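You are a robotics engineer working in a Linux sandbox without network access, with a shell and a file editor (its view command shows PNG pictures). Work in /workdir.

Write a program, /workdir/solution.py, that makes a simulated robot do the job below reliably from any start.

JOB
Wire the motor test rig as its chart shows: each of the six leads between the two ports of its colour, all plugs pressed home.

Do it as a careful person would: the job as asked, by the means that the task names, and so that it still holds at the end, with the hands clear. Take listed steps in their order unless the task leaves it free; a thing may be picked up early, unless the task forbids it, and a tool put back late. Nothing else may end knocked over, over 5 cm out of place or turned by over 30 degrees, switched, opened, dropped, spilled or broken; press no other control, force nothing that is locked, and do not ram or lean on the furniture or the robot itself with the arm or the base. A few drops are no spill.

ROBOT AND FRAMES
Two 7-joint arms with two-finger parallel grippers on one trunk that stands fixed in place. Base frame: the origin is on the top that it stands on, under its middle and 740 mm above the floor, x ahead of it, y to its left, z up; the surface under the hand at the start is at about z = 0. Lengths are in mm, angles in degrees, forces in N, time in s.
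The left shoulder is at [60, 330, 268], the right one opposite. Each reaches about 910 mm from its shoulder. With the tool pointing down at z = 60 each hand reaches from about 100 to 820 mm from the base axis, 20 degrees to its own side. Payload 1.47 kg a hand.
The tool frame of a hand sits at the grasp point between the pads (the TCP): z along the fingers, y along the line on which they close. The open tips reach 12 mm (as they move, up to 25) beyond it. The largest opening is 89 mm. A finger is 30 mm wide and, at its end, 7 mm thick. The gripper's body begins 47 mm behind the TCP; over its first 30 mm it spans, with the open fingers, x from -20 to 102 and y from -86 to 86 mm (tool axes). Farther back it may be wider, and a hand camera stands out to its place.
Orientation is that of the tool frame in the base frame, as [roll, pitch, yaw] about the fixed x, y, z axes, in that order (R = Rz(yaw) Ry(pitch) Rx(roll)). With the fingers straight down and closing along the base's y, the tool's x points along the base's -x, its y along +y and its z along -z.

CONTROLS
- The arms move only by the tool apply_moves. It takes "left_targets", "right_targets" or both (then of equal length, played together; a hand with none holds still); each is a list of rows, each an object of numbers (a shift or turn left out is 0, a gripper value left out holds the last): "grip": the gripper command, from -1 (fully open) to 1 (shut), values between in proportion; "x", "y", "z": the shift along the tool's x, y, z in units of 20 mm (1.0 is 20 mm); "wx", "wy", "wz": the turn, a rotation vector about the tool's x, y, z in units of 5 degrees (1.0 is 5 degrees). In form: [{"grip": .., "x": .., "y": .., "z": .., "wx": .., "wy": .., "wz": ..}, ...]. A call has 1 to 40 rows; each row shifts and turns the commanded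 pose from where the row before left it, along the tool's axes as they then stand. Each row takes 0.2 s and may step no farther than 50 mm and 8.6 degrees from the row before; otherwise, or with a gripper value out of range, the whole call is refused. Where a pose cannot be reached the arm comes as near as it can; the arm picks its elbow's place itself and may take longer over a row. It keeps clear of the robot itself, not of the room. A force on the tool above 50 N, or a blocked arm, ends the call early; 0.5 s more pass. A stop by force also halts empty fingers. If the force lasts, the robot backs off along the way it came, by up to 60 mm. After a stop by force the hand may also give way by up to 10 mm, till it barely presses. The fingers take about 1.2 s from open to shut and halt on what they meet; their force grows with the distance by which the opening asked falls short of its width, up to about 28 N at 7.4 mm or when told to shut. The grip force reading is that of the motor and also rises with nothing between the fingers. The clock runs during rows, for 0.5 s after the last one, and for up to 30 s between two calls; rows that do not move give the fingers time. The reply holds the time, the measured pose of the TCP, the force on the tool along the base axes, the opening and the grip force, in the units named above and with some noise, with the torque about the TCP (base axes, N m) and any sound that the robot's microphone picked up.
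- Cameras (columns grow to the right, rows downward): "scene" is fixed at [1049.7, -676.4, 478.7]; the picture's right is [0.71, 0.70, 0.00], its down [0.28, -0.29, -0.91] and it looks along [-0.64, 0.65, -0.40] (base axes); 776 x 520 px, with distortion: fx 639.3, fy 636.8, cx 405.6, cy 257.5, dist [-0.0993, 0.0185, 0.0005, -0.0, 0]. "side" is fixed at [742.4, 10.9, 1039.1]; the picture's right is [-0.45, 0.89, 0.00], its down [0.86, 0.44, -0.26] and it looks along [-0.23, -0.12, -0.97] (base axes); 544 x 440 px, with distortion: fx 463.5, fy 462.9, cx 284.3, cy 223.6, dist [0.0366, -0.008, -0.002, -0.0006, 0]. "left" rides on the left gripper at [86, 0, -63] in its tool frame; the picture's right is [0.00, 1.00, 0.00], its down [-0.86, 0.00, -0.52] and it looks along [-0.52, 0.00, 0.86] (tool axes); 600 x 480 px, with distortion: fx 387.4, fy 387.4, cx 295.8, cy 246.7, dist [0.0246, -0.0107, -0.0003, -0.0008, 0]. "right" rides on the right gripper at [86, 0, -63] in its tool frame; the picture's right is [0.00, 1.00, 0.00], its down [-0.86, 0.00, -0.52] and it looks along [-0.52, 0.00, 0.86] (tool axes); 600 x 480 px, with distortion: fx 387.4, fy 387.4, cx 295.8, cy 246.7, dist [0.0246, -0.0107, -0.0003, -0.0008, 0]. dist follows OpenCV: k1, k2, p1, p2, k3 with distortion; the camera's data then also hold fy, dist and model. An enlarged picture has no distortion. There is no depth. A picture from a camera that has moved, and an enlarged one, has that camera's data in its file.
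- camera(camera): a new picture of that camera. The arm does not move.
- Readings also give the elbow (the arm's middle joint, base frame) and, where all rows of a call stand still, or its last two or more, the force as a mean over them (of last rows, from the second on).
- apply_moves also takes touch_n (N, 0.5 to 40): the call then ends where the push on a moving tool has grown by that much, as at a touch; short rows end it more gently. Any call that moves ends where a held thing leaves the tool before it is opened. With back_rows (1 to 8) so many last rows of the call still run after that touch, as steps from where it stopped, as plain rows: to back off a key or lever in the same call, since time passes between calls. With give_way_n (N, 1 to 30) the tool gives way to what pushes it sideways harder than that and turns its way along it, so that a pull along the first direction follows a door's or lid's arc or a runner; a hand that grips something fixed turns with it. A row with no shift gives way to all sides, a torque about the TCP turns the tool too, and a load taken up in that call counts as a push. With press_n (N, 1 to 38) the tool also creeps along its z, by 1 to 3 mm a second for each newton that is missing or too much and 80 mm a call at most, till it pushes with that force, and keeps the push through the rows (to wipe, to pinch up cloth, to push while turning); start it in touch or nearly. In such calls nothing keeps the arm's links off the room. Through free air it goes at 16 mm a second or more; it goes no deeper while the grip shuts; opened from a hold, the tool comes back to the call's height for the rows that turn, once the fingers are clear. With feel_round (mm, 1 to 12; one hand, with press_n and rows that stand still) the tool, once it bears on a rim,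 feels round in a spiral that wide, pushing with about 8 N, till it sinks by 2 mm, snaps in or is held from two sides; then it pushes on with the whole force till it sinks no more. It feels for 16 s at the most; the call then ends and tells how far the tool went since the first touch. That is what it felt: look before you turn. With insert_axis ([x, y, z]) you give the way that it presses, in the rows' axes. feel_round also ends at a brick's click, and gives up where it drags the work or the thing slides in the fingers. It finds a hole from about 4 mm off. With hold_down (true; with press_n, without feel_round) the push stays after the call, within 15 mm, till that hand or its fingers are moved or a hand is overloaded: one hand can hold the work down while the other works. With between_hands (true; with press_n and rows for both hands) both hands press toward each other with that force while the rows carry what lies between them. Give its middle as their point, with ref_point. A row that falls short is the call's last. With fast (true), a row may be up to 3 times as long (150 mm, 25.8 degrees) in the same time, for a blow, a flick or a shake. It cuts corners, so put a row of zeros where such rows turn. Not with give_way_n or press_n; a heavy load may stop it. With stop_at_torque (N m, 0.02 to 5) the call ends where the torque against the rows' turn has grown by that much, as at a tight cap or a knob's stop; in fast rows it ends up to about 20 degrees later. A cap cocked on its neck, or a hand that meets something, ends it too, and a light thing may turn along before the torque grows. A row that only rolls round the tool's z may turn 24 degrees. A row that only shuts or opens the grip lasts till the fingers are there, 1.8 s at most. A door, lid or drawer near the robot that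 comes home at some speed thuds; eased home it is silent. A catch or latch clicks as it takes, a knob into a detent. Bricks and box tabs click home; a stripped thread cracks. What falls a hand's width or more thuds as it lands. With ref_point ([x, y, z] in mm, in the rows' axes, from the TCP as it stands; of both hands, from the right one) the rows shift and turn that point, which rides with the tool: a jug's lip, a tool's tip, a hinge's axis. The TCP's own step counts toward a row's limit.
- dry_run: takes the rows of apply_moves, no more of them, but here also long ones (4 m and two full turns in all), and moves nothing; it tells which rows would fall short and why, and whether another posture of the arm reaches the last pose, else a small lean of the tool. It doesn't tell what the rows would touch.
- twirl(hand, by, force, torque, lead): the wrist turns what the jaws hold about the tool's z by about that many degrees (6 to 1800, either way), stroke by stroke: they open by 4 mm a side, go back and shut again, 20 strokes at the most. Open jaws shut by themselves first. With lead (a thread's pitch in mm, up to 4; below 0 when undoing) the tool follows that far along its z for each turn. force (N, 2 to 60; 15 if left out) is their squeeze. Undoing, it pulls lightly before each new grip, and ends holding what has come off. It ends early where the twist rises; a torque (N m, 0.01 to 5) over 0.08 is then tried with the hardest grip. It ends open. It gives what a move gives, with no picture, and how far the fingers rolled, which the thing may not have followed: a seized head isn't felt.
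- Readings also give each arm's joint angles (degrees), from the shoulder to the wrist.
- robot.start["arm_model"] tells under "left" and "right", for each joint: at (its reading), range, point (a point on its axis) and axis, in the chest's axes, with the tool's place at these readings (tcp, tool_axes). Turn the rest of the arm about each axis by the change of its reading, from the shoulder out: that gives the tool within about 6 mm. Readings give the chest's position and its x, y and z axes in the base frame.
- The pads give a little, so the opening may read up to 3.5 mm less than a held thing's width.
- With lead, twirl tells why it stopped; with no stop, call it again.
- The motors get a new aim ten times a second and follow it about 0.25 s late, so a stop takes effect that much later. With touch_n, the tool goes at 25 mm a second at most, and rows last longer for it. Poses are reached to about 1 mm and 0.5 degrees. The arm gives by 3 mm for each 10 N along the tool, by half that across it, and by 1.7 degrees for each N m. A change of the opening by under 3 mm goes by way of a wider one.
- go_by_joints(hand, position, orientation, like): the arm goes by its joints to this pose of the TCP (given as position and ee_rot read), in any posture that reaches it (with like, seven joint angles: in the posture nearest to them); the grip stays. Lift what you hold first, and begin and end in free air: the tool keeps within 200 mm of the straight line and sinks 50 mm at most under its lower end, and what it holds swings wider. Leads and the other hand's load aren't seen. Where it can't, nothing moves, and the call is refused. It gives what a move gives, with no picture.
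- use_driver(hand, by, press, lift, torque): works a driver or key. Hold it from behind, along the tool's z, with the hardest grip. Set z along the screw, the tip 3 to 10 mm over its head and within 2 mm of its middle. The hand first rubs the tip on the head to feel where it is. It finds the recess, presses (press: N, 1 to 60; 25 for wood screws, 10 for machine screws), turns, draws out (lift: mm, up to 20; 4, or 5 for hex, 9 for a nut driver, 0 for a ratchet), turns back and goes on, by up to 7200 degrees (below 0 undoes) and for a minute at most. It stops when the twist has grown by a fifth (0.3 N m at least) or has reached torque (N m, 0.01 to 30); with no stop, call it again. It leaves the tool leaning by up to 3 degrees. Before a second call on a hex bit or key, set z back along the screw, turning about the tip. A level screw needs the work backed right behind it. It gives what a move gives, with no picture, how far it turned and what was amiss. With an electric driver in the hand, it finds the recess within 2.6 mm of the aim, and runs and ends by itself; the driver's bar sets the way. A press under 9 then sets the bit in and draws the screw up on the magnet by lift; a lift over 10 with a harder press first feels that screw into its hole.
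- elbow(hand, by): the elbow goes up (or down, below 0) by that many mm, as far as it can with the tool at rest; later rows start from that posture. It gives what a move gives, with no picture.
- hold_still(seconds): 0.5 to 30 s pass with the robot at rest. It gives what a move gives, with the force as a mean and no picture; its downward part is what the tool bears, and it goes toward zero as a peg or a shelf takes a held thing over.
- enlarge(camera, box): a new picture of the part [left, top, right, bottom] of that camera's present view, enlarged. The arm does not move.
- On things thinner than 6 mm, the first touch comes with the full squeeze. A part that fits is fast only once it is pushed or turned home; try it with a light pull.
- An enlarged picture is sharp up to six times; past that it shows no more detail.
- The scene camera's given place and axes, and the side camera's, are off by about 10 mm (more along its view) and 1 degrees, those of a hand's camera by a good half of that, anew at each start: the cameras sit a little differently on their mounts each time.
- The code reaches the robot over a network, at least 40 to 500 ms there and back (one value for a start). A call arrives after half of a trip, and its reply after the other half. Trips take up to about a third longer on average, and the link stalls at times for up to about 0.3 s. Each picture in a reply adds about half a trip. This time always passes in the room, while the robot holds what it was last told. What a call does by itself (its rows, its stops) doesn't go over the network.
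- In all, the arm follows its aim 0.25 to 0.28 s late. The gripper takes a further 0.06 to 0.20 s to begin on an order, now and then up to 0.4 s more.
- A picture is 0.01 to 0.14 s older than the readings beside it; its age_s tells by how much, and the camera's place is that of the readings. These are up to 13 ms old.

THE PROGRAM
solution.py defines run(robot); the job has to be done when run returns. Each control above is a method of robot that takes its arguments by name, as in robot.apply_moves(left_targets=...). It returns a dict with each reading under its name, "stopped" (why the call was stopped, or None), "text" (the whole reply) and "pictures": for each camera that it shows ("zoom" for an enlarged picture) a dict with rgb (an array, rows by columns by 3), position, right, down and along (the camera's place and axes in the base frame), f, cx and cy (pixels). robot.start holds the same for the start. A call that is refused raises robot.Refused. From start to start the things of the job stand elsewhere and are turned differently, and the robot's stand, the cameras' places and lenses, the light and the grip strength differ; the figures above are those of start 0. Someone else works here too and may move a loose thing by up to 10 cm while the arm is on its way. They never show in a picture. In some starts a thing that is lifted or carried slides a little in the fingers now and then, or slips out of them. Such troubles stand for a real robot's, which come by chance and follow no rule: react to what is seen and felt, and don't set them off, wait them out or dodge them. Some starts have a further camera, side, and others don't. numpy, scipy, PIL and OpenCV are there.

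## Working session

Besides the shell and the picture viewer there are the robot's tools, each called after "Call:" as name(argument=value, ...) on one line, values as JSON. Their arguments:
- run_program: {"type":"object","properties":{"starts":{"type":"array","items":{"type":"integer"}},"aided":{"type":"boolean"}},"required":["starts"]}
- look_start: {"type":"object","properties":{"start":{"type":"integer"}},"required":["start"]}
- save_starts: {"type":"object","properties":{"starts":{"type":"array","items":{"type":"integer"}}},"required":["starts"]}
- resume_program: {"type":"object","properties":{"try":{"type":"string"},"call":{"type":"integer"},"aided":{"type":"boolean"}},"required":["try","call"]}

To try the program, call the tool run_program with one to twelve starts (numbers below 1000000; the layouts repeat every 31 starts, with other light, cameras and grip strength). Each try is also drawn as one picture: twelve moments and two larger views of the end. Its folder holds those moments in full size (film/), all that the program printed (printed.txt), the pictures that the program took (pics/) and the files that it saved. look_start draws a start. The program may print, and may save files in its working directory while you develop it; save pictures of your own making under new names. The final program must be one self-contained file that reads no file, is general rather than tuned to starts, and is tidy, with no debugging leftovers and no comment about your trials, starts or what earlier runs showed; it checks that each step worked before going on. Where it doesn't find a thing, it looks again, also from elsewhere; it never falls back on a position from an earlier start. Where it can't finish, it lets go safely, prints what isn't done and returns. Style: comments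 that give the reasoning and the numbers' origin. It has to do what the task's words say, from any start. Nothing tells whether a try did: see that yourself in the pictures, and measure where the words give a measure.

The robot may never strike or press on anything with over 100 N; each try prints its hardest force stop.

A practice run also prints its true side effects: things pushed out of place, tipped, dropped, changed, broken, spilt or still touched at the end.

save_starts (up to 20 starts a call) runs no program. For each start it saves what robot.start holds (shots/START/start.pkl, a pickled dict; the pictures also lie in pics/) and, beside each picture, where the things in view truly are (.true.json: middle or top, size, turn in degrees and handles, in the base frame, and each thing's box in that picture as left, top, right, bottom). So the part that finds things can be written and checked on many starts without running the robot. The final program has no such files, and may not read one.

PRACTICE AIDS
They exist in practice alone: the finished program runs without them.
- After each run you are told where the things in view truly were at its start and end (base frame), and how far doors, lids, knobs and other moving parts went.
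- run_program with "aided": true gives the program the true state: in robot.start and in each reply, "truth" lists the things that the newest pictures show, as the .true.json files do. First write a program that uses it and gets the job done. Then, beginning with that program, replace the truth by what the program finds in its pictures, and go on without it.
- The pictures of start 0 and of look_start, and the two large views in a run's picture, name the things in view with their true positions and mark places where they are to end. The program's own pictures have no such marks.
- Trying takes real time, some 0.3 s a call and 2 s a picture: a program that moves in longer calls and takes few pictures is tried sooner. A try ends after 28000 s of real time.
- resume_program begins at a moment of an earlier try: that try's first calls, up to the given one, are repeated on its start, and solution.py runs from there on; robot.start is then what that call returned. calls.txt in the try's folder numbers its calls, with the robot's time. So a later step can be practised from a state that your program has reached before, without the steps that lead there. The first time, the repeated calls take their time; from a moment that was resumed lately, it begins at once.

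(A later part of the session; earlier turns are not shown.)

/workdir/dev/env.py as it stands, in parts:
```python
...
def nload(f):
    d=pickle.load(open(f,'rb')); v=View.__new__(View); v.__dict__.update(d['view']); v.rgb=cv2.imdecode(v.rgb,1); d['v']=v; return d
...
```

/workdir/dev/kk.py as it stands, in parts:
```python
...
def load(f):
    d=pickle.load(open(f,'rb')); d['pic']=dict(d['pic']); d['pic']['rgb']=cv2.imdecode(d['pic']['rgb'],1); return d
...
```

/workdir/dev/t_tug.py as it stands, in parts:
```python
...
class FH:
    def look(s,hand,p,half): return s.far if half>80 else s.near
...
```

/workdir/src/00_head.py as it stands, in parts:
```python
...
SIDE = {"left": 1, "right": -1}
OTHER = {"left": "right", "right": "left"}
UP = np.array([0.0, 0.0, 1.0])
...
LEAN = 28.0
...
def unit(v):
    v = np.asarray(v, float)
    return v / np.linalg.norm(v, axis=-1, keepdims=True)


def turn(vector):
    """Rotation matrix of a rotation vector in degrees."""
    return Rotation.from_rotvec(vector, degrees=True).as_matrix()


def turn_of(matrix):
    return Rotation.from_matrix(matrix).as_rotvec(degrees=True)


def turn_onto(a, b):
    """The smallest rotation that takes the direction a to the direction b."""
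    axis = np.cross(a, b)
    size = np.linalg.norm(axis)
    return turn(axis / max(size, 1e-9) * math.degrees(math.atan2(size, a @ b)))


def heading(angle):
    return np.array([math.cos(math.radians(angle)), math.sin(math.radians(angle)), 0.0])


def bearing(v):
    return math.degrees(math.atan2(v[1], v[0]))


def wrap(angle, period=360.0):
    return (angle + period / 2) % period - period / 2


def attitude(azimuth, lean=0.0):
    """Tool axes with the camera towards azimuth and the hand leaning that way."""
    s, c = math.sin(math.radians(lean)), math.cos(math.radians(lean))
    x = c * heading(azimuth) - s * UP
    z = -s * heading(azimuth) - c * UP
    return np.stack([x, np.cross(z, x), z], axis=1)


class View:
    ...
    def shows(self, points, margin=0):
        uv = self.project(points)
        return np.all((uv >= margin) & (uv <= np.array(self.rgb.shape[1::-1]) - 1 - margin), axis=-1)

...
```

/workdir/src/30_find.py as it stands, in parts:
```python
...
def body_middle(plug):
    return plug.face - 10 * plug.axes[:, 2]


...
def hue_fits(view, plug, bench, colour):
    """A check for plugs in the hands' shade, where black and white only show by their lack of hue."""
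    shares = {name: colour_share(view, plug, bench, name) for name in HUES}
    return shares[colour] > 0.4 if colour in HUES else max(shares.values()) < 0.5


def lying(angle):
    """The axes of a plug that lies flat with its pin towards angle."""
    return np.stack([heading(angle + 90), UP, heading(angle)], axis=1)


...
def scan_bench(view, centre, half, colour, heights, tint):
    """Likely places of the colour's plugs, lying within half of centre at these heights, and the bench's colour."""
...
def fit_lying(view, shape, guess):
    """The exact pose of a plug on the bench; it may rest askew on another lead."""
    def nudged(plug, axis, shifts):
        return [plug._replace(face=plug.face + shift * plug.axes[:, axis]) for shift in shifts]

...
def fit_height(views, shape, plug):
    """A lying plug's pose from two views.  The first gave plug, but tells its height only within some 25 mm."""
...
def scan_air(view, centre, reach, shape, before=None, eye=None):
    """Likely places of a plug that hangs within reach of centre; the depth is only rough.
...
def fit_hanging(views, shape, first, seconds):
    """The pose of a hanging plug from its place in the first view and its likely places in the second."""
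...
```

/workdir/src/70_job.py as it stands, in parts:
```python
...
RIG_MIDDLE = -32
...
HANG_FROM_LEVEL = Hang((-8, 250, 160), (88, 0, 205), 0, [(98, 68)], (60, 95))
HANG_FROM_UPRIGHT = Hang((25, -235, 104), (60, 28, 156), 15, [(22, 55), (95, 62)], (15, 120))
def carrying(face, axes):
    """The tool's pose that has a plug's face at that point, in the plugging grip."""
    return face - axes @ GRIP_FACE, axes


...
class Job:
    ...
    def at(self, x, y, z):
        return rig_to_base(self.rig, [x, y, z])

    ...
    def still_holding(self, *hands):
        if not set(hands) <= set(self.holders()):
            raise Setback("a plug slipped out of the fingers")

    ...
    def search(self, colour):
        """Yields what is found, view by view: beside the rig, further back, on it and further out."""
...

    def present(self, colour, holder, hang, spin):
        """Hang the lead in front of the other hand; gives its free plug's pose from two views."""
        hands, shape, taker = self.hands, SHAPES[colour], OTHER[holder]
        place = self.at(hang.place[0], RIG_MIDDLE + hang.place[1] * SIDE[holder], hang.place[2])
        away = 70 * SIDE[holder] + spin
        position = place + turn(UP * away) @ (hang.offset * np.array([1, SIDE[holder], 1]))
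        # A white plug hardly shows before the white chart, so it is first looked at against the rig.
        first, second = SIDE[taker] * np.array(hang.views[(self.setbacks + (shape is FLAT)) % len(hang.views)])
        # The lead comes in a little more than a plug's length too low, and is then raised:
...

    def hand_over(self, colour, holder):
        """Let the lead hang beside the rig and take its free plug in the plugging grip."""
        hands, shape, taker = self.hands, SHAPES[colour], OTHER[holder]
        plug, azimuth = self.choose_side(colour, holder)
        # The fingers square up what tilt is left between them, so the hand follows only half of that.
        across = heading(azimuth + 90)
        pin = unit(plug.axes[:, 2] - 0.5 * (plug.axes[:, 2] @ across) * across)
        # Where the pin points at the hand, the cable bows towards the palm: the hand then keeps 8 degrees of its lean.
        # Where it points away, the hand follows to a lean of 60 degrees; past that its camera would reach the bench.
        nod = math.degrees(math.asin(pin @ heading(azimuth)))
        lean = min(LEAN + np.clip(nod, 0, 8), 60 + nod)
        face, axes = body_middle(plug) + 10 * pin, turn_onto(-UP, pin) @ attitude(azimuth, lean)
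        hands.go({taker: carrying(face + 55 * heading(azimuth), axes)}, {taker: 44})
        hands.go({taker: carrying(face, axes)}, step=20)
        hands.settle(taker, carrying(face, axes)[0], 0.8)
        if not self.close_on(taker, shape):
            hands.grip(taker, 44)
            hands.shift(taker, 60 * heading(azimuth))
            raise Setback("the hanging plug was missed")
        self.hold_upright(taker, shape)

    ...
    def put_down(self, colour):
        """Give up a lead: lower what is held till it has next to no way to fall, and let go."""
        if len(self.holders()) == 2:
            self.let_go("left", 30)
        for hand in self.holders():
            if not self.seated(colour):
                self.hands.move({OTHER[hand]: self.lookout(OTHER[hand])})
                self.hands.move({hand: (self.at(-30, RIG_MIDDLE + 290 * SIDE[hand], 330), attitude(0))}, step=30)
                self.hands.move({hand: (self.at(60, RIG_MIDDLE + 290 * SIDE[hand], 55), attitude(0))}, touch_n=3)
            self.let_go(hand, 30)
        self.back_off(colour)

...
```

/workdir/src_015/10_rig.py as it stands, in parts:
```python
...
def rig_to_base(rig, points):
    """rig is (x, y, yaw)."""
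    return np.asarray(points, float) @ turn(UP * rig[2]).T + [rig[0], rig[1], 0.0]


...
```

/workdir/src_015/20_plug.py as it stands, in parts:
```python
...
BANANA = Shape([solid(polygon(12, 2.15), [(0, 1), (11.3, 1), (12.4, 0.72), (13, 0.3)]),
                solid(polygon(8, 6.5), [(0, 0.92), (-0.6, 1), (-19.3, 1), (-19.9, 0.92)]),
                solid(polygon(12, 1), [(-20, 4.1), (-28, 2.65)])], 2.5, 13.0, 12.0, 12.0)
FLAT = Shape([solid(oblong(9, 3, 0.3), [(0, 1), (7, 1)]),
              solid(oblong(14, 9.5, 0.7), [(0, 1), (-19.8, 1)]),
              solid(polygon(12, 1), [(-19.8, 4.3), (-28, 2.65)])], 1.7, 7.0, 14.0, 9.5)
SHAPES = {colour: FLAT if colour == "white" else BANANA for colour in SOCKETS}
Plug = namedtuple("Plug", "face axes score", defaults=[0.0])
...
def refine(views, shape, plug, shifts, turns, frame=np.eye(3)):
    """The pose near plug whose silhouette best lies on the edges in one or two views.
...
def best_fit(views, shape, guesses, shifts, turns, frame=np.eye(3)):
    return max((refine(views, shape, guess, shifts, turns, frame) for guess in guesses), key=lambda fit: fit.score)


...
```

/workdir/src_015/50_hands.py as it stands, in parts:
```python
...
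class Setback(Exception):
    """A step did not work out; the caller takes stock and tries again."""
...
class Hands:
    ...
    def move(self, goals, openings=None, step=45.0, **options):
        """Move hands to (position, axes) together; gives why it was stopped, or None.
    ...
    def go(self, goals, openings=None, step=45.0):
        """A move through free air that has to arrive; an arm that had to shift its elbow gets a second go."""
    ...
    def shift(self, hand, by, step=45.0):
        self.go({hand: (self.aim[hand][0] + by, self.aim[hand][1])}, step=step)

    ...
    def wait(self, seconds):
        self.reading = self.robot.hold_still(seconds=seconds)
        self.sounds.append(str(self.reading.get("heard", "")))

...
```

View /workdir/v/a.png

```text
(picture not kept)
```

```bash
cd /workdir && cat src/20_plug.py src/30_find.py
```

```text
# ------------------------------------------------------- a plug's exact pose

def solid(section, levels):
    """The corners of a convex part: its cross-section scaled at each (height, scale)."""
    return np.array([[scale * x, scale * y, height] for height, scale in levels for x, y in section])


def polygon(count, radius):
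    return [radius * heading((corner + 0.5) * 360 / count)[:2] for corner in range(count)]


def oblong(width, thickness, bevel):
    corner = [(width / 2, thickness / 2 - bevel), (width / 2 - bevel, thickness / 2)]
    return [(sx * x, sy * y) for x, y in corner for sx in (1, -1) for sy in (1, -1)]


# A plug's frame sits in the face that meets the socket, with z along the pin
# and x along a flat plug's width.  The sizes were taken from enlarged pictures.
# parts are pin, body and strain relief; cable is the cable's radius and pin the pin's length.
Shape = namedtuple("Shape", "parts cable pin width thickness")
BANANA = Shape([solid(polygon(12, 2.15), [(0, 1), (11.3, 1), (12.4, 0.72), (13, 0.3)]),
                solid(polygon(8, 6.5), [(0, 0.92), (-0.6, 1), (-19.3, 1), (-19.9, 0.92)]),
                solid(polygon(12, 1), [(-20, 4.1), (-28, 2.65)])], 2.5, 13.0, 12.0, 12.0)
FLAT = Shape([solid(oblong(9, 3, 0.3), [(0, 1), (7, 1)]),
              solid(oblong(14, 9.5, 0.7), [(0, 1), (-19.8, 1)]),
              solid(polygon(12, 1), [(-19.8, 4.3), (-28, 2.65)])], 1.7, 7.0, 14.0, 9.5)
SHAPES = {colour: FLAT if colour == "white" else BANANA for colour in SOCKETS}

Plug = namedtuple("Plug", "face axes score", defaults=[0.0])


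def outline(shape, plug, eye, covers=()):
    """Points along the plug's silhouette as seen from eye, their tangents and weights.

    They are in the plug's frame.  covers are the corners of convex things, such
    as fingers, that hide what is behind them.  Short stretches (tip, shoulders)
    weigh more, since they are what tells a plug from any two parallel lines.
    """
    eye = (eye - plug.face) @ plug.axes
    along = unit(-eye)
    across = unit(np.cross(along, UP + 1e-3))
    screen = np.stack([across, np.cross(along, across)], axis=1) * np.linalg.norm(eye)

    def flatten(points):
        return ((points - eye) @ screen / ((points - eye) @ along)[:, None]).astype(np.float32)

    body = shape.parts[1].mean(axis=0)
    things = shape.parts + [solid(polygon(8, shape.cable + 0.1), [(-27, 1), (-40, 1)])]
    for cover in covers:
        cover = (cover - plug.face) @ plug.axes
        if (cover[:4].mean(axis=0) - body) @ along < -3 and np.min((cover - eye) @ along) > 10:
            things.append(cover)
    hulls = [cv2.convexHull(flatten(thing)) for thing in things]
    points, tangents, stretches = [], [], []
    for number, part in enumerate(shape.parts):
        ring = part[cv2.convexHull(flatten(part), returnPoints=False).ravel()]
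        ring = np.vstack([ring, ring[:1]])
        run = np.r_[0, np.cumsum(np.linalg.norm(np.diff(flatten(ring), axis=0), axis=1))]
        marks = np.arange(0.3, run[-1], 0.7)
        spots = np.stack([np.interp(marks, run, ring[:, axis]) for axis in range(3)], axis=1)
        ways = unit(np.diff(ring, axis=0)[np.searchsorted(run, marks) - 1])
        free = [all(cv2.pointPolygonTest(hull, (float(u), float(v)), True) < -0.15
                    for other, hull in enumerate(hulls) if other != number) for u, v in flatten(spots)]
        points.append(spots[free])
        tangents.append(ways[free])
        end = (np.abs(ways[:, 2]) < 0.9) * (1 + (spots[:, 2] > part[:, 2].mean()))
        stretches.append((6 * number + 2 * end + (spots @ across > 0))[free])
    stretches = np.concatenate(stretches)
    return np.concatenate(points), np.concatenate(tangents), 4 / (np.bincount(stretches)[stretches] + 4.0)


def edge_field(image, sigma):
    """Each pixel's edge direction as (cos, sin) of twice its angle, 1 long on an edge's crest.

    Edges count alike whether strong or faint, light or dark side in: a plug
    may be black on a dark rig or white on the pale bench.  Steps of less than
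    about 3 % in brightness fade out, as they could be grain.
    """
    image = blur(np.log(image.astype(np.float32) + 25), sigma)
    dx, dy = (cv2.Sobel(image, cv2.CV_32F, *order) / 8 for order in ((1, 0), (0, 1)))
    xx, yy, xy = (dx * dx).sum(axis=-1), (dy * dy).sum(axis=-1), (dx * dy).sum(axis=-1)
    crest = cv2.dilate(xx + yy, np.ones((2 * int(1.5 * sigma) + 1,) * 2, np.uint8))
    scale = np.sqrt((xx + yy) * crest) + (0.02 / sigma) ** 2
    return np.dstack([(yy - xx) / scale, -2 * xy / scale])


def doubled(ways):
    """2D directions as (cos, sin) of twice their angle."""
    x, y = np.moveaxis(unit(ways), -1, 0)
    return np.stack([x * x - y * y, 2 * x * y], axis=-1)


def refine(views, shape, plug, shifts, turns, frame=np.eye(3)):
    """The pose near plug whose silhouette best lies on the edges in one or two views.

    Swarms of poses are tried, each round drawn about the best of the last, on
    ever sharper edges.  shifts (mm) and turns (degrees) are the first swarm's
    spread along and about the axes of frame; the pose strays three times that
    at most.  The score is 1 for a perfect fit and under about 0.6 on clutter.
    """
    random = np.random.default_rng(0)
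    # Two lines of sight miss each other by a few tenths of a mm; that gap is a seventh unknown.
    gaps = [np.zeros(3)]
    if len(views) == 2:
        normal = unit(np.cross(plug.face - views[0].place, plug.face - views[1].place))
        gaps = [normal, -normal]
    sizes, gone = np.r_[shifts, turns, 0.33], np.zeros(7)
    spread = np.diag(np.square(sizes))
    least = np.diag(np.square(np.minimum(sizes, [0.4, 0.4, 0.4, 2, 2, 2, 0.2])))
    fields = [edge_field(view.rgb, 1.3) for view in views]
    pivot = shape.parts[1].mean(axis=0)
    for width in [w for w in (1.6, 0.9, 0.5) if w < 0.7 * max(shifts)] + [0.3, 0.15]:
        soft = [blur(f, width * v.focal[0] / max(v.depth(plug.face), 60)) for v, f in zip(views, fields)]
        for _ in range(4):
            steps = random.multivariate_normal(np.zeros(7), spread + least * width ** 2, 300)
            steps[0] = 0
            steps = np.clip(steps, -3 * sizes - gone, 3 * sizes - gone)
            axes = turn(steps[:, 3:6] @ frame.T) @ plug.axes
            faces = plug.face + steps[:, :3] @ frame.T + (plug.axes - axes) @ pivot
            sums = np.zeros(len(steps))
            for view, field, way in zip(views, soft, gaps):
                points, tangents, weights = outline(shape, plug, view.place, view.covers)
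                if len(points):
                    moved = faces + np.outer(gone[6] + steps[:, 6], way)
                    sums += agreement(view, field, points, tangents, moved, axes) @ np.sqrt(weights)
            best = np.argsort(-sums)[:25]
            spread = 0.3 * spread + 0.7 * steps[best].T @ steps[best] / len(best)
            mean = steps[best[:8]].mean(axis=0)
            plug, gone = Plug(faces[best[:8]].mean(axis=0), turn(frame @ mean[3:6]) @ plug.axes), gone + mean
    scores = []
    for view, field, way in zip(views, fields, gaps):
        points, tangents, weights = outline(shape, plug, view.place, view.covers)
        near = plug.face + gone[6] * way + 0.3 * np.vstack([np.zeros(3), view.axes[:2], -view.axes[:2]])
        scores.append(0 if len(points) < 15 else np.average(
            agreement(view, field, points, tangents, near, plug.axes[None]).max(axis=0), weights=weights))
    return plug._replace(score=min(scores))


def best_fit(views, shape, guesses, shifts, turns, frame=np.eye(3)):
    return max((refine(views, shape, guess, shifts, turns, frame) for guess in guesses), key=lambda fit: fit.score)


def agreement(view, field, points, tangents, faces, axes):
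    """For each pose and outline point: 1 on an edge that runs its way, -1 on one across it."""
    placed = faces[:, None] + points @ axes.transpose(0, 2, 1)
    uv = view.project(placed).astype(np.float32)
    ways = doubled(view.project(placed[0] + 0.1 * tangents @ axes[0].T) - view.project(placed[0]))
    return (cv2.remap(field, uv[..., 0], uv[..., 1], cv2.INTER_LINEAR) * ways).sum(axis=-1)


def scan(view, grid, shape, poses, count, wanted=1.0, before=None):
    """The count best places for the plug in the plane of grid, from its outline alone.

    poses are the turns and depths to try, each with the face on the line of
    sight to the grid's middle.  wanted weighs the grid's points as places for the
    body.  Edges that were there before the plug came, in the same view, don't count.
    """
    middle = grid[grid.shape[0] // 2, grid.shape[1] // 2]
    plane = np.stack([grid[1, 0] - grid[0, 0], grid[0, 1] - grid[0, 0]])
    normal = unit(np.cross(*plane))
    step = np.linalg.norm(plane[0])
    field = edge_field(view.sample(grid), 0.8) - (edge_field(before.sample(grid), 0.8) if before else 0)
    field = blur(field * view.shows(grid, 2)[..., None].astype(np.float32), 0.5 / step)

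    def cast(points):
        rays = points - view.place
        hits = view.place + rays * ((middle - view.place) @ normal / (rays @ normal))[..., None]
        return ((hits - middle) @ plane.T / step ** 2)[..., ::-1]

    maps = []
    for plug in poses:
        points, tangents, weights = outline(shape, plug, view.place)
        spots = cast(plug.face + points @ plug.axes.T)
        ways = doubled(cast(plug.face + (points + 0.1 * tangents) @ plug.axes.T) - spots)
        reach = int(np.abs(spots).max()) + 2
        stencil = np.zeros((2 * reach + 1, 2 * reach + 1, 2), np.float32)
        np.add.at(stencil, tuple(np.round(spots + reach).astype(int).T[::-1]), ways * (weights / weights.sum())[:, None])
        score = sum(cv2.filter2D(field[..., c], -1, stencil[..., c], borderType=cv2.BORDER_CONSTANT) for c in (0, 1))
        if np.ndim(wanted):
            score *= shifted(wanted, *cast(plug.face + plug.axes @ shape.parts[1].mean(axis=0))[::-1])
        maps.append(score)
    best, which = np.max(maps, axis=0), np.argmax(maps, axis=0)
    found = []
    for _ in range(count):
        peak = np.unravel_index(np.argmax(best), best.shape)
        plug = poses[which[peak]]
        nearer = (plug.face - view.place) @ normal / ((middle - view.place) @ normal)
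        found.append(Plug(view.place + nearer * (grid[peak] - view.place), plug.axes, best[peak]))
        cv2.circle(best, (int(peak[1]), int(peak[0])), int(5 / step), -1, -1)
    return found


# ------------------------------------------------------------ finding plugs

# Hue of each lead against the bench, as the bearing of (log red/green, log green/blue).
HUES = {"red": 0, "orange": 45, "yellow": 86, "blue": -125}


def has_colour(rgb, bench, colour):
    """Which pixels have the lead's colour; judged against the bench, to cancel light and cast."""
    ratio = np.log((rgb + 8) / (bench + 8))
    warm, bright = ratio[..., 0] - ratio[..., 1], ratio[..., 1] - ratio[..., 2]
    coloured = np.hypot(warm, bright) > 0.33
    if colour not in HUES:
        return ~coloured & ((ratio.max(axis=-1) < -0.35) == (colour == "black"))
    off = {name: np.abs(wrap(np.degrees(np.arctan2(bright, warm)) - hue)) for name, hue in HUES.items()}
    return coloured & (off[colour] <= np.minimum(35, np.min(list(off.values()), axis=0)))


def body_middle(plug):
    return plug.face - 10 * plug.axes[:, 2]


def colour_share(view, plug, bench, colour, along=range(-17, -2), across=range(-4, 5)):
    """The share of a patch in the plug's frame, by default its body, that has the colour."""
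    side = unit(np.cross(plug.axes[:, 2], plug.face - view.place))
    along, across = np.meshgrid(along, across)
    points = plug.face + along[..., None] * plug.axes[:, 2] + across[..., None] * side
    return has_colour(view.sample(points), bench, colour).mean()


def looks_like(view, plug, bench, colour):
    """Whether the body has the lead's colour and, unlike a part of something bigger, none beside its pin."""
    return colour_share(view, plug, bench, colour) > 0.5 and (
        colour not in HUES or colour_share(view, plug, bench, colour, range(6, 16), (-7, -5, 5, 7)) < 0.4)


def hue_fits(view, plug, bench, colour):
    """A check for plugs in the hands' shade, where black and white only show by their lack of hue."""
    shares = {name: colour_share(view, plug, bench, name) for name in HUES}
    return shares[colour] > 0.4 if colour in HUES else max(shares.values()) < 0.5


def lying(angle):
    """The axes of a plug that lies flat with its pin towards angle."""
    return np.stack([heading(angle + 90), UP, heading(angle)], axis=1)


def standing(angle=0.0):
    """The axes of a plug that points down with its width towards angle."""
    return np.stack([heading(angle), heading(angle - 90), -UP], axis=1)


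def bench_colour(rgb, tint):
    """The bench's tint at the brightness that it has among these pixels, most of which show it."""
    return tint * np.percentile(rgb.sum(axis=-1), 60) / tint.sum()


def scan_bench(view, centre, half, colour, heights, tint):
    """Likely places of the colour's plugs, lying within half of centre at these heights, and the bench's colour."""
    grid = level_grid(centre, half, 1.1 * half, 1.0)
    top = view.sample(grid)
    bench = bench_colour(top[view.shows(grid)], tint)
    coloured = has_colour(top, bench, colour).astype(np.float32)
    # A plug is a small patch of its colour, unlike the motor or the model car; only white is like the bench.
    wanted = blur(coloured, 2.5) * (1 if colour == "white" else np.clip(2.5 - 2.5 * blur(coloured, 9), 0, 1))
    sight = (centre - view.place) / (centre - view.place)[2]
    poses = [Plug(centre + sight * (height - centre[2]), lying(angle))
             for height in heights for angle in np.arange(0, 360, 7.5)]
    return scan(view, grid, SHAPES[colour], poses, 4, wanted), bench


def fit_lying(view, shape, guess):
    """The exact pose of a plug on the bench; it may rest askew on another lead."""
    def nudged(plug, axis, shifts):
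        return [plug._replace(face=plug.face + shift * plug.axes[:, axis]) for shift in shifts]

    rough = best_fit([view], shape, nudged(guess, 2, (0, 3, -3)), (1.5, 3, 2), (4, 4, 8), guess.axes)
    if rough.score < 0.45:
        return rough
    # The plug's shadow has the same outline, a few mm to one side.
    return best_fit([view], shape, nudged(rough, 0, (0, 3, -3)), (0.7, 0.7, 0.7), (2, 2, 4), guess.axes)


def fit_height(views, shape, plug):
    """A lying plug's pose from two views.  The first gave plug, but tells its height only within some 25 mm."""
    sight = body_middle(plug) - views[0].place
    axes, fit = lying(bearing(plug.axes[:, 2])), plug._replace(score=0.0)
    for height in range(6, 80, 6):
        middle = views[0].place + sight * (height - views[0].place[2]) / sight[2]
        if abs(height - plug.face[2]) < 30 and fit.score < 0.75:
            other = refine(views, shape, Plug(middle + 10 * axes[:, 2], axes), (1.5, 2.5, 1.5), (4, 3, 8), axes)
            fit = max(fit, other, key=lambda plug: plug.score)
    # A plug that seems sunk into the bench is a little nearer to the second camera.
    sight = body_middle(fit) - views[1].place
    return fit._replace(face=fit.face + sight / sight[2] * max(shape.thickness / 2 - 1 - body_middle(fit)[2], 0))


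def trace_cable(view, shape, plug, bench, colour):
    """Points 3 mm apart along the first 110 mm of a lying plug's cable.

    Paths grow from the strain relief, bending by up to 12 degrees a step; those
    that best keep the lead's colour under them and an edge on either side go on.
    """
    field, bends = blur(edge_field(view.rgb, 1.3), 1.5), np.radians(np.arange(-12, 13, 4))
    paths, scores = (plug.face - 28 * plug.axes[:, 2])[None, None], np.zeros(1)
    angles = np.radians([bearing(-plug.axes[:, 2])])
    for _ in range(37):
        paths, angles = np.repeat(paths, len(bends), axis=0), np.add.outer(angles, bends).ravel()
        scores = np.add.outer(scores, -8 * bends ** 2).ravel()
        ways = np.stack([np.cos(angles), np.sin(angles), np.zeros_like(angles)], axis=1)
        points = paths[:, -1] + 3 * ways + np.outer(0.1 * (shape.cable - paths[:, -1, 2]), UP)
        uv = view.project(points + np.multiply.outer((1, -1), shape.cable * np.cross(UP, ways))).astype(np.float32)
        edges = cv2.remap(field, uv[..., 0], uv[..., 1], cv2.INTER_LINEAR)
        scores += (edges * doubled(view.project(points + ways) - view.project(points))).sum(axis=(0, 2))
        scores += has_colour(view.sample(points[None])[0], bench, colour)
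        best = np.argsort(-scores)[:300]
        paths, angles, scores = np.hstack([paths, points[:, None]])[best], angles[best], scores[best]
    return paths[0]


def scan_air(view, centre, reach, shape, before=None, eye=None):
    """Likely places of a plug that hangs within reach of centre; the depth is only rough.

    With eye, the plug is known to lie on the line from there through centre.
    A lead keeps a bend that it was given, so the plug may hang 50 degrees askew.
    """
    sight = unit(centre - view.place)
    across = unit(np.cross(sight, UP))
    plane = level_grid(np.zeros(3), (reach if eye is None else 0.5 * reach) + 30, reach + 20, 0.9)
    grid = centre + plane[..., :1] * np.cross(sight, across) + plane[..., 1:2] * across
    wanted = 1.0
    if eye is not None:
        wanted = np.exp(-np.square((grid - centre) @ unit(np.cross(sight, centre - eye)) / 6)).astype(np.float32)
    poses = [Plug(view.place + (centre - view.place) * depth,
                  turn(sight * sway) @ turn(across * nod) @ standing(bearing(across) + roll))
             for depth in 1.1 ** np.arange(-3, 4) for sway in range(-56, 57, 8) for nod in (-15, 8, 30)
             for roll in ((0, 40, -40, 80) if shape is FLAT else (11,))]
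    return scan(view, grid, shape, poses, 4, wanted, before)


def fit_hanging(views, shape, first, seconds):
    """The pose of a hanging plug from its place in the first view and its likely places in the second."""
    fit = first._replace(score=0.0)
    for second in seconds:
        rays = [unit(body_middle(plug) - view.place) for plug, view in zip((first, second), views)]
        lengths = np.linalg.lstsq(np.stack([rays[0], -rays[1]], axis=1), views[1].place - views[0].place, rcond=None)[0]
        middle = np.mean([view.place + length * ray for view, length, ray in zip(views, lengths, rays)], axis=0)
        # Each view gives a plane that holds the plug's axis.
        pin = unit(np.cross(np.cross(rays[0], first.axes[:, 2]), np.cross(rays[1], second.axes[:, 2])))
        pins = (pin * np.sign(-pin[2]), unit(first.axes[:, 2] + second.axes[:, 2]))
        guesses = [Plug(middle + 10 * pin, turn_onto(-UP, pin) @ standing(roll))
                   for pin in pins for roll in (range(0, 180, 45) if shape is FLAT else (11,))]
        fit = max(fit, best_fit(views, shape, guesses, (2.5, 2.5, 2.5), (7, 7, 12)), key=lambda plug: plug.score)
        if fit.score > 0.62:
            break
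    return fit


def stands_home(view, shape, socket, yaw):
    """Whether the view shows a plug that stands on the socket rather than above it.

    A seated plug fits by 0.5 to 0.85 at its true height, and by 0.2 less when
    that is taken 3.5 mm or more too high, which is where the catch would hold it.
    """
    field, heights = edge_field(view.rgb, 1.3), np.arange(-1.5, shape.pin, 0.5)
    side, body = unit(np.cross(socket - view.place, UP)), shape._replace(parts=shape.parts[1:])
    scores = []
    for roll in (90,) if shape is FLAT else (0, 15, 30):
        plug = Plug(socket, standing(yaw + roll))
        points, tangents, weights = outline(body, plug, view.place, view.covers)
        if len(points) < 0.8 * len(outline(body, plug, view.place)[0]):
            return False
        # The body's foot has the colour of the socket's ring and shows no edge.
        weights = weights * (points[:, 2] < -3)
        for shift in np.arange(-1.5, 1.6, 0.3):
            faces = socket + shift * side + np.outer(heights, UP)
            scores.append(np.average(agreement(view, field, points, tangents, faces, plug.axes[None]), 1, weights))
    best = np.max(scores, axis=0)
    return best[heights <= 1.5].max() > max(0.45, best[heights >= 3.5].max() + 0.12)
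```

```bash
cd /workdir && cat > /tmp/b.py <<'E'
import re,glob,numpy as np,math
rows=[]
for f in sorted(glob.glob('/workdir/runs/01[578]_start*/printed.txt')+glob.glob('/workdir/runs/020_start*/printed.txt')):
    L=open(f).read().split('\n')
    for i,l in enumerate(L):
        m=re.search(r'present (\w+) (\w+) +(\S+) -> P\(\[(.*?)\] pin\[(.*?)\]',l)
        if m:
            p=np.array(m[4].split(),float); pin=np.array(m[5].split(),float)
            nxt=[x for x in L[i+1:i+4] if 'lead:' in x or 'close_on' in x or 'present' in x]
            rows.append((f.split('/')[-2],m[1],m[2],p[2],math.degrees(math.acos(min(1,-pin[2]/np.linalg.norm(pin)))),pin,nxt[0][:50] if nxt else ''))
for w in (True,False):
  for lev in (True,False):
    R=[r for r in rows if (r[1]=='white')==w and (r[3]>128)==lev]
    print('white' if w else 'banana','level' if lev else 'upright',len(R),'z',np.percentile([r[3] for r in R],[0,10,50,90,100]).round(),'tilt',np.percentile([r[4] for r in R],[0,10,50,90,100]).round())
for r in rows:
    if r[4]>27: print(r[0],r[1],r[2],r[3],round(r[4]),r[5],r[6])
E
python3 /tmp/b.py; cat src/00_head.py | sed -n 1,75p
```

```text
white level 32 z [129. 147. 148. 179. 188.] tilt [ 1.  2.  2. 42. 46.]
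white upright 29 z [ 80.  82.  85.  90. 113.] tilt [ 5. 15. 17. 40. 66.]
banana level 128 z [128. 156. 158. 161. 192.] tilt [ 2.  2.  3.  6. 47.]
banana upright 132 z [ 70.  99. 101. 110. 128.] tilt [ 2.  3.  5. 19. 42.]
015_start67 orange left 113.2 42 [-0.43  0.52 -0.74]    380 close_on right  -> True 12.9
017_start50 yellow left 128.2 32 [-0.08  0.53 -0.85]    340 close_on right  -> True 13.1
018_start76 white left 85.0 36 [-0.    0.59 -0.81]    502 close_on right  -> True 13.9
018_start76 white left 174.3 36 [-0.48  0.34 -0.81]    919 present white left  -47.79784245977828 -> P
018_start76 white left 174.8 36 [ 0.4   0.43 -0.81]    925 close_on right  -> True 14.2
018_start76 white right 98.1 62 [-0.09 -0.88 -0.47] white lead: stopped in row 2 (left hand): the arm 
020_start58 black right 179.6 45 [ 0.55 -0.44 -0.71]    446 close_on left  -> True 13.1
020_start58 black left 127.7 32 [-0.31  0.43 -0.85]    461 close_on right  -> True 13.4
020_start59 black right 180.5 47 [ 0.56 -0.48 -0.68]    449 close_on left  -> True 13.2
020_start59 black left 107.9 35 [-0.27  0.5  -0.82]    463 close_on right  -> True 12.4
020_start59 white right 180.0 46 [-0.7  -0.17 -0.69]    573 present white right  -2.0999967089554445 ->
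020_start59 white right 179.8 46 [-0.3  -0.65 -0.7 ]    580 close_on left  -> True 14.0
020_start59 white left 113.3 66 [ 0.79  0.46 -0.41]    607 close_on right  -> True 10.0
020_start59 white right 103.2 56 [-0.83  0.09 -0.56]    673 close_on left  -> True 10.0
020_start60 black right 184.1 45 [ 0.44 -0.55 -0.71]    436 close_on left  -> True 12.9
020_start60 black left 106.8 37 [-0.22  0.56 -0.8 ]    451 close_on right  -> True 12.4
020_start60 white right 188.1 45 [-0.05  0.7  -0.71]    554 present white right  -86.4394426497993 -> P
020_start60 white right 187.8 42 [ 0.31  0.6  -0.74] white lead: a pose was out of reach
020_start61 black right 192.0 44 [-0.03 -0.7  -0.72]    500 close_on left  -> True 13.2
020_start61 black left 121.1 34 [-0.29  0.47 -0.83]    517 close_on right  -> True 12.3
"""Wire the motor test rig: six leads, twelve plugs, each pressed home.

The plugs lie flat but go in upright, and the sockets stand too close for a
hand lying on its side.  A lifted lead, though, lets its free plug hang pin
down.  So one hand lifts the lead, the other takes the hanging plug in a grip
fit for plugging, the first lets go and takes the other end the same way, and
then each hand presses its plug home on its own side of the rig.

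Lengths are in mm, angles in degrees, all in the base frame unless noted.
"""
import copy
import math
from collections import namedtuple
from itertools import product

import cv2
import numpy as np
from scipy.optimize import least_squares
from scipy.spatial.transform import Rotation

HANDS = ("left", "right")
SIDE = {"left": 1, "right": -1}
OTHER = {"left": "right", "right": "left"}
UP = np.array([0.0, 0.0, 1.0])

# The rig's build, triangulated from hand-camera pictures: each lead's socket
# for the left and for the right hand.  x runs to the rig's front and y to its
# left, from the controller's blue socket; z is the height over the bench.
# The order sweeps from the rear row to the front one: the hands lean to the
# front, so they always lean away from the leads that already stand.
SOCKETS = {
    "red": {"left": (2, -68, 33.5), "right": (15, -116, 36.5)},
    "blue": {"left": (-12, 78, 31.5), "right": (0, 0, 33.5)},
    "black": {"left": (34, -68, 33.5), "right": (45, -116, 36.5)},
    "yellow": {"left": (16, 78, 31.5), "right": (30, 0, 33.5)},
    "orange": {"left": (44, 78, 31.5), "right": (60, 0, 33.5)},
    "white": {"left": (74, 78, 31.5), "right": (62, -42, 33.5)},
}
SOCKET_POINTS = np.array([p for pair in SOCKETS.values() for p in pair.values()], float)

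# The fingers: their tips end 25.3 mm past the TCP when nearly shut (found by
# touching the bench), and they are 30 mm wide.
FINGER_TIP = 25.3
FINGER_HALF = 15.0
# The hand leans this far from an upright plug, towards its camera.  With less
# the cable would run into the palm, with more the camera would touch the rig.
LEAN = 28.0


# ---------------------------------------------------------------- geometry

def unit(v):
    v = np.asarray(v, float)
    return v / np.linalg.norm(v, axis=-1, keepdims=True)


def turn(vector):
    """Rotation matrix of a rotation vector in degrees."""
    return Rotation.from_rotvec(vector, degrees=True).as_matrix()


def turn_of(matrix):
    return Rotation.from_matrix(matrix).as_rotvec(degrees=True)


def turn_onto(a, b):
    """The smallest rotation that takes the direction a to the direction b."""
    axis = np.cross(a, b)
    size = np.linalg.norm(axis)
    return turn(axis / max(size, 1e-9) * math.degrees(math.atan2(size, a @ b)))


def heading(angle):
    return np.array([math.cos(math.radians(angle)), math.sin(math.radians(angle)), 0.0])
```

```bash
cd /workdir && cp -r src src_020 && python3 - <<'E'
import re
p='src/70_job.py'; s=open(p).read()
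a=s.index('    def present(self, colour, holder, hang, spin):'); b=s.index('    def hand_over(self, colour, holder):')
new='''    def present(self, colour, holder, hang, place, pose):
        """Hang the lead from that pose of the holder, in front of the other hand; gives the free plug's pose."""
        # A white plug hardly shows before the white chart, so it is first looked at against the rig.
        views = hang.views[(self.setbacks + (SHAPES[colour] is FLAT)) % len(hang.views)]
        # A lead that has lain in a heap keeps its kinks, and its plug hangs some 40 mm higher.
        for higher in (0, 40):
            plug = self.sight(colour, holder, pose, place + UP * higher, *SIDE[OTHER[holder]] * np.array(views))
            if plug:
                return plug
        raise Setback("the hanging plug was not seen")

    def sight(self, colour, holder, pose, place, first, second):
        """The plug that hangs near place, as the taker sees it from two azimuths; None if it doesn't."""
        hands, shape, taker = self.hands, SHAPES[colour], OTHER[holder]
        # The lead comes in a little more than a plug's length too low, and is then raised:
        # against any background, the plug's edges are the ones that are new.
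        rise = UP * 24
        hands.go({holder: (pose[0] - rise, pose[1]),
                  taker: carrying(place + 130 * heading(first) + UP * 60, attitude(first, LEAN))},
                 {taker: 89}, step=30)
        hands.go({taker: carrying(place + 80 * heading(first), attitude(first, LEAN))})
        before = hands.look(taker, place + UP * 8, 80)
        hands.shift(holder, rise, step=10)
        hands.wait(0.5 + min(self.setbacks, 2))
        self.still_holding(holder)
        views = [hands.look(taker, place + UP * 8, 80)]
        seen = [plug for plug in scan_air(views[0], place + UP * 8, 62, shape, before=before)
                if hue_fits(views[0], plug, self.tint[taker], colour)]
        for guess in seen[:2]:
            # The plug's size in the picture tells its distance no better than the plan does, so the two are averaged.
            sight = unit(body_middle(guess) - views[0].place)
            guess = guess._replace(face=guess.face - 0.5 * ((guess.face - place) @ sight) * sight)
            hands.go({taker: carrying(guess.face + 70 * heading(second), attitude(second, LEAN))})
            views[1:] = [hands.look(taker, body_middle(guess), 48)]
            seconds = scan_air(views[1], body_middle(guess), 40, shape, eye=views[0].place)
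            plug = fit_hanging(views, shape, guess, seconds)
            if plug.score > 0.58:
                return plug
        return None

    def choose_side(self, colour, holder):
        """Present the free plug so that it can be taken well; gives it with the taker's azimuth."""
        hold, side = self.held[holder], SIDE[OTHER[holder]]
        hang = HANG_FROM_UPRIGHT if hold.plug else HANG_FROM_LEVEL
        low, high = sorted(side * np.array(hang.sides))
        place = self.at(hang.place[0], RIG_MIDDLE + hang.place[1] * SIDE[holder], hang.place[2])
        # After a setback the lead is turned a little, for another background and another reach.
        spin = (0, 15, -15)[self.setbacks % 3]
        # A flat plug is met square, by its narrow sides.  The cable bends about the plug's
        # width, so that is across the holder, and the holder has to face the taker.
        spin += 40 * SIDE[holder] if SHAPES[colour] is FLAT and not hold.plug else 0
        away = 70 * SIDE[holder] + spin
        pose = (place + turn(UP * away) @ (hang.offset * np.array([1, SIDE[holder], 1])),
                attitude(wrap(away + 90 * (hold.way - 1)), hang.lean))
        for _ in range(3):
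            plug = self.present(colour, holder, hang, place, pose)
            if SHAPES[colour] is BANANA:
                # A plug that hangs askew is met from the side on which it neither nears nor flees the hand.
                return plug, min(np.arange(low, high + 1), key=lambda azimuth: (
                    abs(plug.axes[:, 2] @ heading(azimuth)) + abs(azimuth - side * hang.views[0][1]) / 230))
            tilt = turn_of(turn_onto(plug.axes[:, 2], -UP))
            twist = wrap(bearing(turn(tilt) @ plug.axes[:, 0]) + 90 - (low + high) / 2, 180)
            square = abs(twist) < (high - low) / 2
            # The taker can follow a flat plug's tilt up to 30 degrees; the holder takes out the rest.
            tilt *= max(1 - 20 / np.linalg.norm(tilt), 0) if np.linalg.norm(tilt) > 30 else 0
            swing = 0 if square or hold.plug else wrap(spin - twist, 180) - spin
            if not swing and not tilt.any():
                break
            # The holder moves as if the stiff lead were rigid.
            mend, spin = turn(UP * swing) @ turn(tilt), spin + swing
            pose = (place + mend @ (pose[0] - body_middle(plug)), mend @ pose[1])
        # Where the holder can't turn it square, the plug's wide faces have to do.
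        return plug, (low + high) / 2 + (twist if square else wrap(twist, 90))

'''
s=s[:a]+new+s[b:]
s=s.replace('''self.hands.move({hand: (self.at(-30, RIG_MIDDLE + 290 * SIDE[hand], 330), attitude(0))}, step=30)
                self.hands.move({hand: (self.at(60, RIG_MIDDLE + 290 * SIDE[hand], 55), attitude(0))}, touch_n=3)''',
'''# The hand comes down in an arc round the free plug, so that the lead is laid out and not heaped.
                for x, z in ((-70, 320), (-60, 215), (30, 165), (105, 55)):
                    self.hands.move({hand: (self.at(x, RIG_MIDDLE + 295 * SIDE[hand], z), attitude(0))},
                                    step=30, **({"touch_n": 3} if z < 300 else {}))''')
open(p,'w').write(s)
p='src/30_find.py'; s=open(p).read()
s=s.replace('''    rough = best_fit([view], shape, nudged(guess, 2, (0, 3, -3)), (1.5, 3, 2), (4, 4, 8), guess.axes)
    if rough.score < 0.45:
        return rough
    # The plug's shadow has the same outline, a few mm to one side.
    return best_fit([view], shape, nudged(rough, 0, (0, 3, -3)), (0.7, 0.7, 0.7), (2, 2, 4), guess.axes)
''','''    def fitted(plug):
        rough = best_fit([view], shape, nudged(plug, 2, (0, 3, -3)), (1.5, 3, 2), (4, 4, 8), guess.axes)
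        if rough.score < 0.45:
            return rough
        # The plug's shadow has the same outline, a few mm to one side.
        return best_fit([view], shape, nudged(rough, 0, (0, 3, -3)), (0.7, 0.7, 0.7), (2, 2, 4), guess.axes)

    fit = fitted(guess)
    if shape is FLAT and fit.score < 0.75:
        # A flat plug that has fallen may lie on its narrow side.
        fit = max(fit, fitted(guess._replace(axes=guess.axes @ turn(UP * 90))), key=lambda plug: plug.score)
    return fit
''')
s=s.replace('''        return [plug._replace(face=plug.face + shift * plug.axes[:, axis]) for shift in shifts]
''','''        return [plug._replace(face=plug.face + shift * guess.axes[:, axis]) for shift in shifts]
''')
s=s.replace('''    axes, fit = lying(bearing(plug.axes[:, 2])), plug._replace(score=0.0)
    for height in range(6, 80, 6):
        middle = views[0].place + sight * (height - views[0].place[2]) / sight[2]
        if abs(height - plug.face[2]) < 30 and fit.score < 0.75:
            other = refine(views, shape, Plug(middle + 10 * axes[:, 2], axes), (1.5, 2.5, 1.5), (4, 3, 8), axes)
''','''    level, fit = lying(bearing(plug.axes[:, 2])), plug._replace(score=0.0)
    axes = level @ turn(UP * 90) if abs(plug.axes[2, 0]) > 0.7 else level
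    for height in range(6, 80, 6):
        middle = views[0].place + sight * (height - views[0].place[2]) / sight[2]
        if abs(height - plug.face[2]) < 30 and fit.score < 0.75:
            other = refine(views, shape, Plug(middle + 10 * axes[:, 2], axes), (1.5, 2.5, 1.5), (4, 3, 8), level)
''')
open(p,'w').write(s)
E
cat > /tmp/a.py <<'E'
exec(open('/workdir/dev/env.py').read())
for s,ks in ((58,(614,669,775)),(60,(632,684)),(61,(571,582,638))):
  d=f'/workdir/runs/020_start{s}/'
  allf=sorted(glob.glob(d+'k0*.pkl')); num=lambda f:int(f.split('/')[-1][1:5])
  for k in ks:
    fs=[f for f in allf if num(f)>=k]
    whole=nload(fs[0])['v']; rig=pickle.load(open(d+'rig.pkl','rb'))[0]
    centre=rig_to_base(rig,[30,-332,6]); tint=np.median(whole.rgb.reshape(-1,3),axis=0)
    gs,bench=scan_bench(whole,centre,140,'white',[6],tint)
    ld=nload([f for f in fs if 'look_down' in f][0])['v']
    for g,f in zip(gs[:3],fs[1:]):
        v=nload(f)['v']
        if not v.shows(body_middle(g),60): continue
        p=fit_lying(v,FLAT,g); q=fit_height([v,ld],FLAT,p)
        print(s,k,round(g.score,2),p.face,p.axes[:,2],p.axes[:,0],round(p.score,2),'|',q.face,round(q.score,2))
E
python3 /tmp/a.py
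```

```text
58 614 0.31 [ 459.05 -275.9     3.3 ] [-0.24 -0.97  0.  ] [-0.    0.01  1.  ] 0.88 | [ 459.87 -275.98    4.47] 0.86
58 614 0.3 [ 465.37 -257.18    7.36] [0.25 0.97 0.03] [-0.06 -0.01  1.  ] 0.62 | [ 465.48 -256.97    5.02] 0.57
58 614 0.26 [ 482.8  -246.18   13.29] [-0.96  0.24 -0.17] [-0.23 -0.97 -0.08] 0.35 | [ 477.97 -241.55    5.2 ] 0.27
58 669 0.36 [ 459.27 -275.99    3.69] [-0.24 -0.97  0.01] [0.   0.01 1.  ] 0.88 | [ 459.63 -275.45    4.97] 0.65
58 669 0.29 [ 466.25 -256.51   13.45] [ 0.18  0.98 -0.09] [0.06 0.08 0.99] 0.61 | [ 465.03 -256.3     6.83] 0.55
58 775 0.33 [ 465.05 -257.      8.31] [0.28 0.96 0.05] [ 0.01 -0.05  1.  ] 0.62 | [ 465.34 -256.79    5.59] 0.55
58 775 0.32 [ 458.69 -275.76    3.83] [-0.24 -0.97  0.  ] [0. 0. 1.] 0.87 | [ 459.68 -275.83    5.03] 0.85
58 775 0.28 [ 481.92 -245.38   10.86] [-0.97  0.24 -0.06] [-0.23 -0.96 -0.15] 0.33 | [ 477.61 -241.48    5.6 ] 0.28
60 632 0.32 [ 460.97 -322.09    2.06] [-0.33 -0.95  0.01] [0.   0.01 1.  ] 0.9 | [ 462.15 -322.3     4.73] 0.85
60 632 0.31 [ 527.69 -364.06    6.07] [-0.38 -0.92  0.1 ] [-0.04  0.12  0.99] 0.44 | [ 527.69 -364.06    6.07] 0.0
60 632 0.29 [ 461.2  -322.21    2.76] [-0.32 -0.95  0.01] [0.01 0.01 1.  ] 0.89 | [ 462.18 -322.37    4.63] 0.84
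60 684 0.4 [ 461.23 -322.6     2.26] [-0.33 -0.95  0.  ] [-0.    0.01  1.  ] 0.9 | [ 461.91 -322.54    4.95] 0.85
60 684 0.33 [ 527.24 -364.09   -5.59] [-0.41 -0.89 -0.19] [ 0.08 -0.25  0.96] 0.55 | [ 523.55 -366.35    1.81] 0.0
61 571 0.32 [ 524.41 -342.75    8.47] [-0.31 -0.95  0.03] [ 0.25 -0.05  0.97] 0.84 | [ 524.41 -342.75    8.47] 0.0
61 571 0.32 [ 406.11 -362.51    4.4 ] [ 0.38 -0.93 -0.01] [ 0.87  0.36 -0.35] 0.81 | [ 406.39 -362.44    4.  ] 0.43
61 571 0.29 [ 531.   -323.58   15.49] [ 0.32  0.95 -0.07] [-0.16  0.12  0.98] 0.56 | [ 531.   -323.58   15.49] 0.0
61 582 0.32 [ 528.68 -231.36    7.4 ] [0.02 0.99 0.14] [-1.    0.02 -0.01] 0.52 | [ 528.68 -231.36    7.4 ] 0.0
61 582 0.31 [ 405.69 -361.8     3.36] [ 0.38 -0.93 -0.  ] [-0.1  -0.05  0.99] 0.84 | [ 406.71 -362.23    5.17] 0.84
61 582 0.3 [ 524.45 -341.33   -2.3 ] [-0.31 -0.9  -0.29] [-0.2  -0.24  0.95] 0.8 | [ 522.54 -343.34    0.8 ] 0.0
61 638 0.33 [ 406.77 -362.28    6.8 ] [ 0.38 -0.92 -0.01] [-0.09 -0.04  1.  ] 0.88 | [ 406.65 -362.57    5.75] 0.81
61 638 0.29 [ 524.06 -342.55    1.86] [-0.3  -0.95 -0.05] [-0.14 -0.    0.99] 0.83 | [ 523.12 -343.49    3.28] 0.0
61 638 0.26 [ 398.91 -343.88    5.93] [-0.38  0.93  0.01] [-0.07 -0.03  1.  ] 0.69 | [ 399.43 -344.1     6.1 ] 0.65
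```

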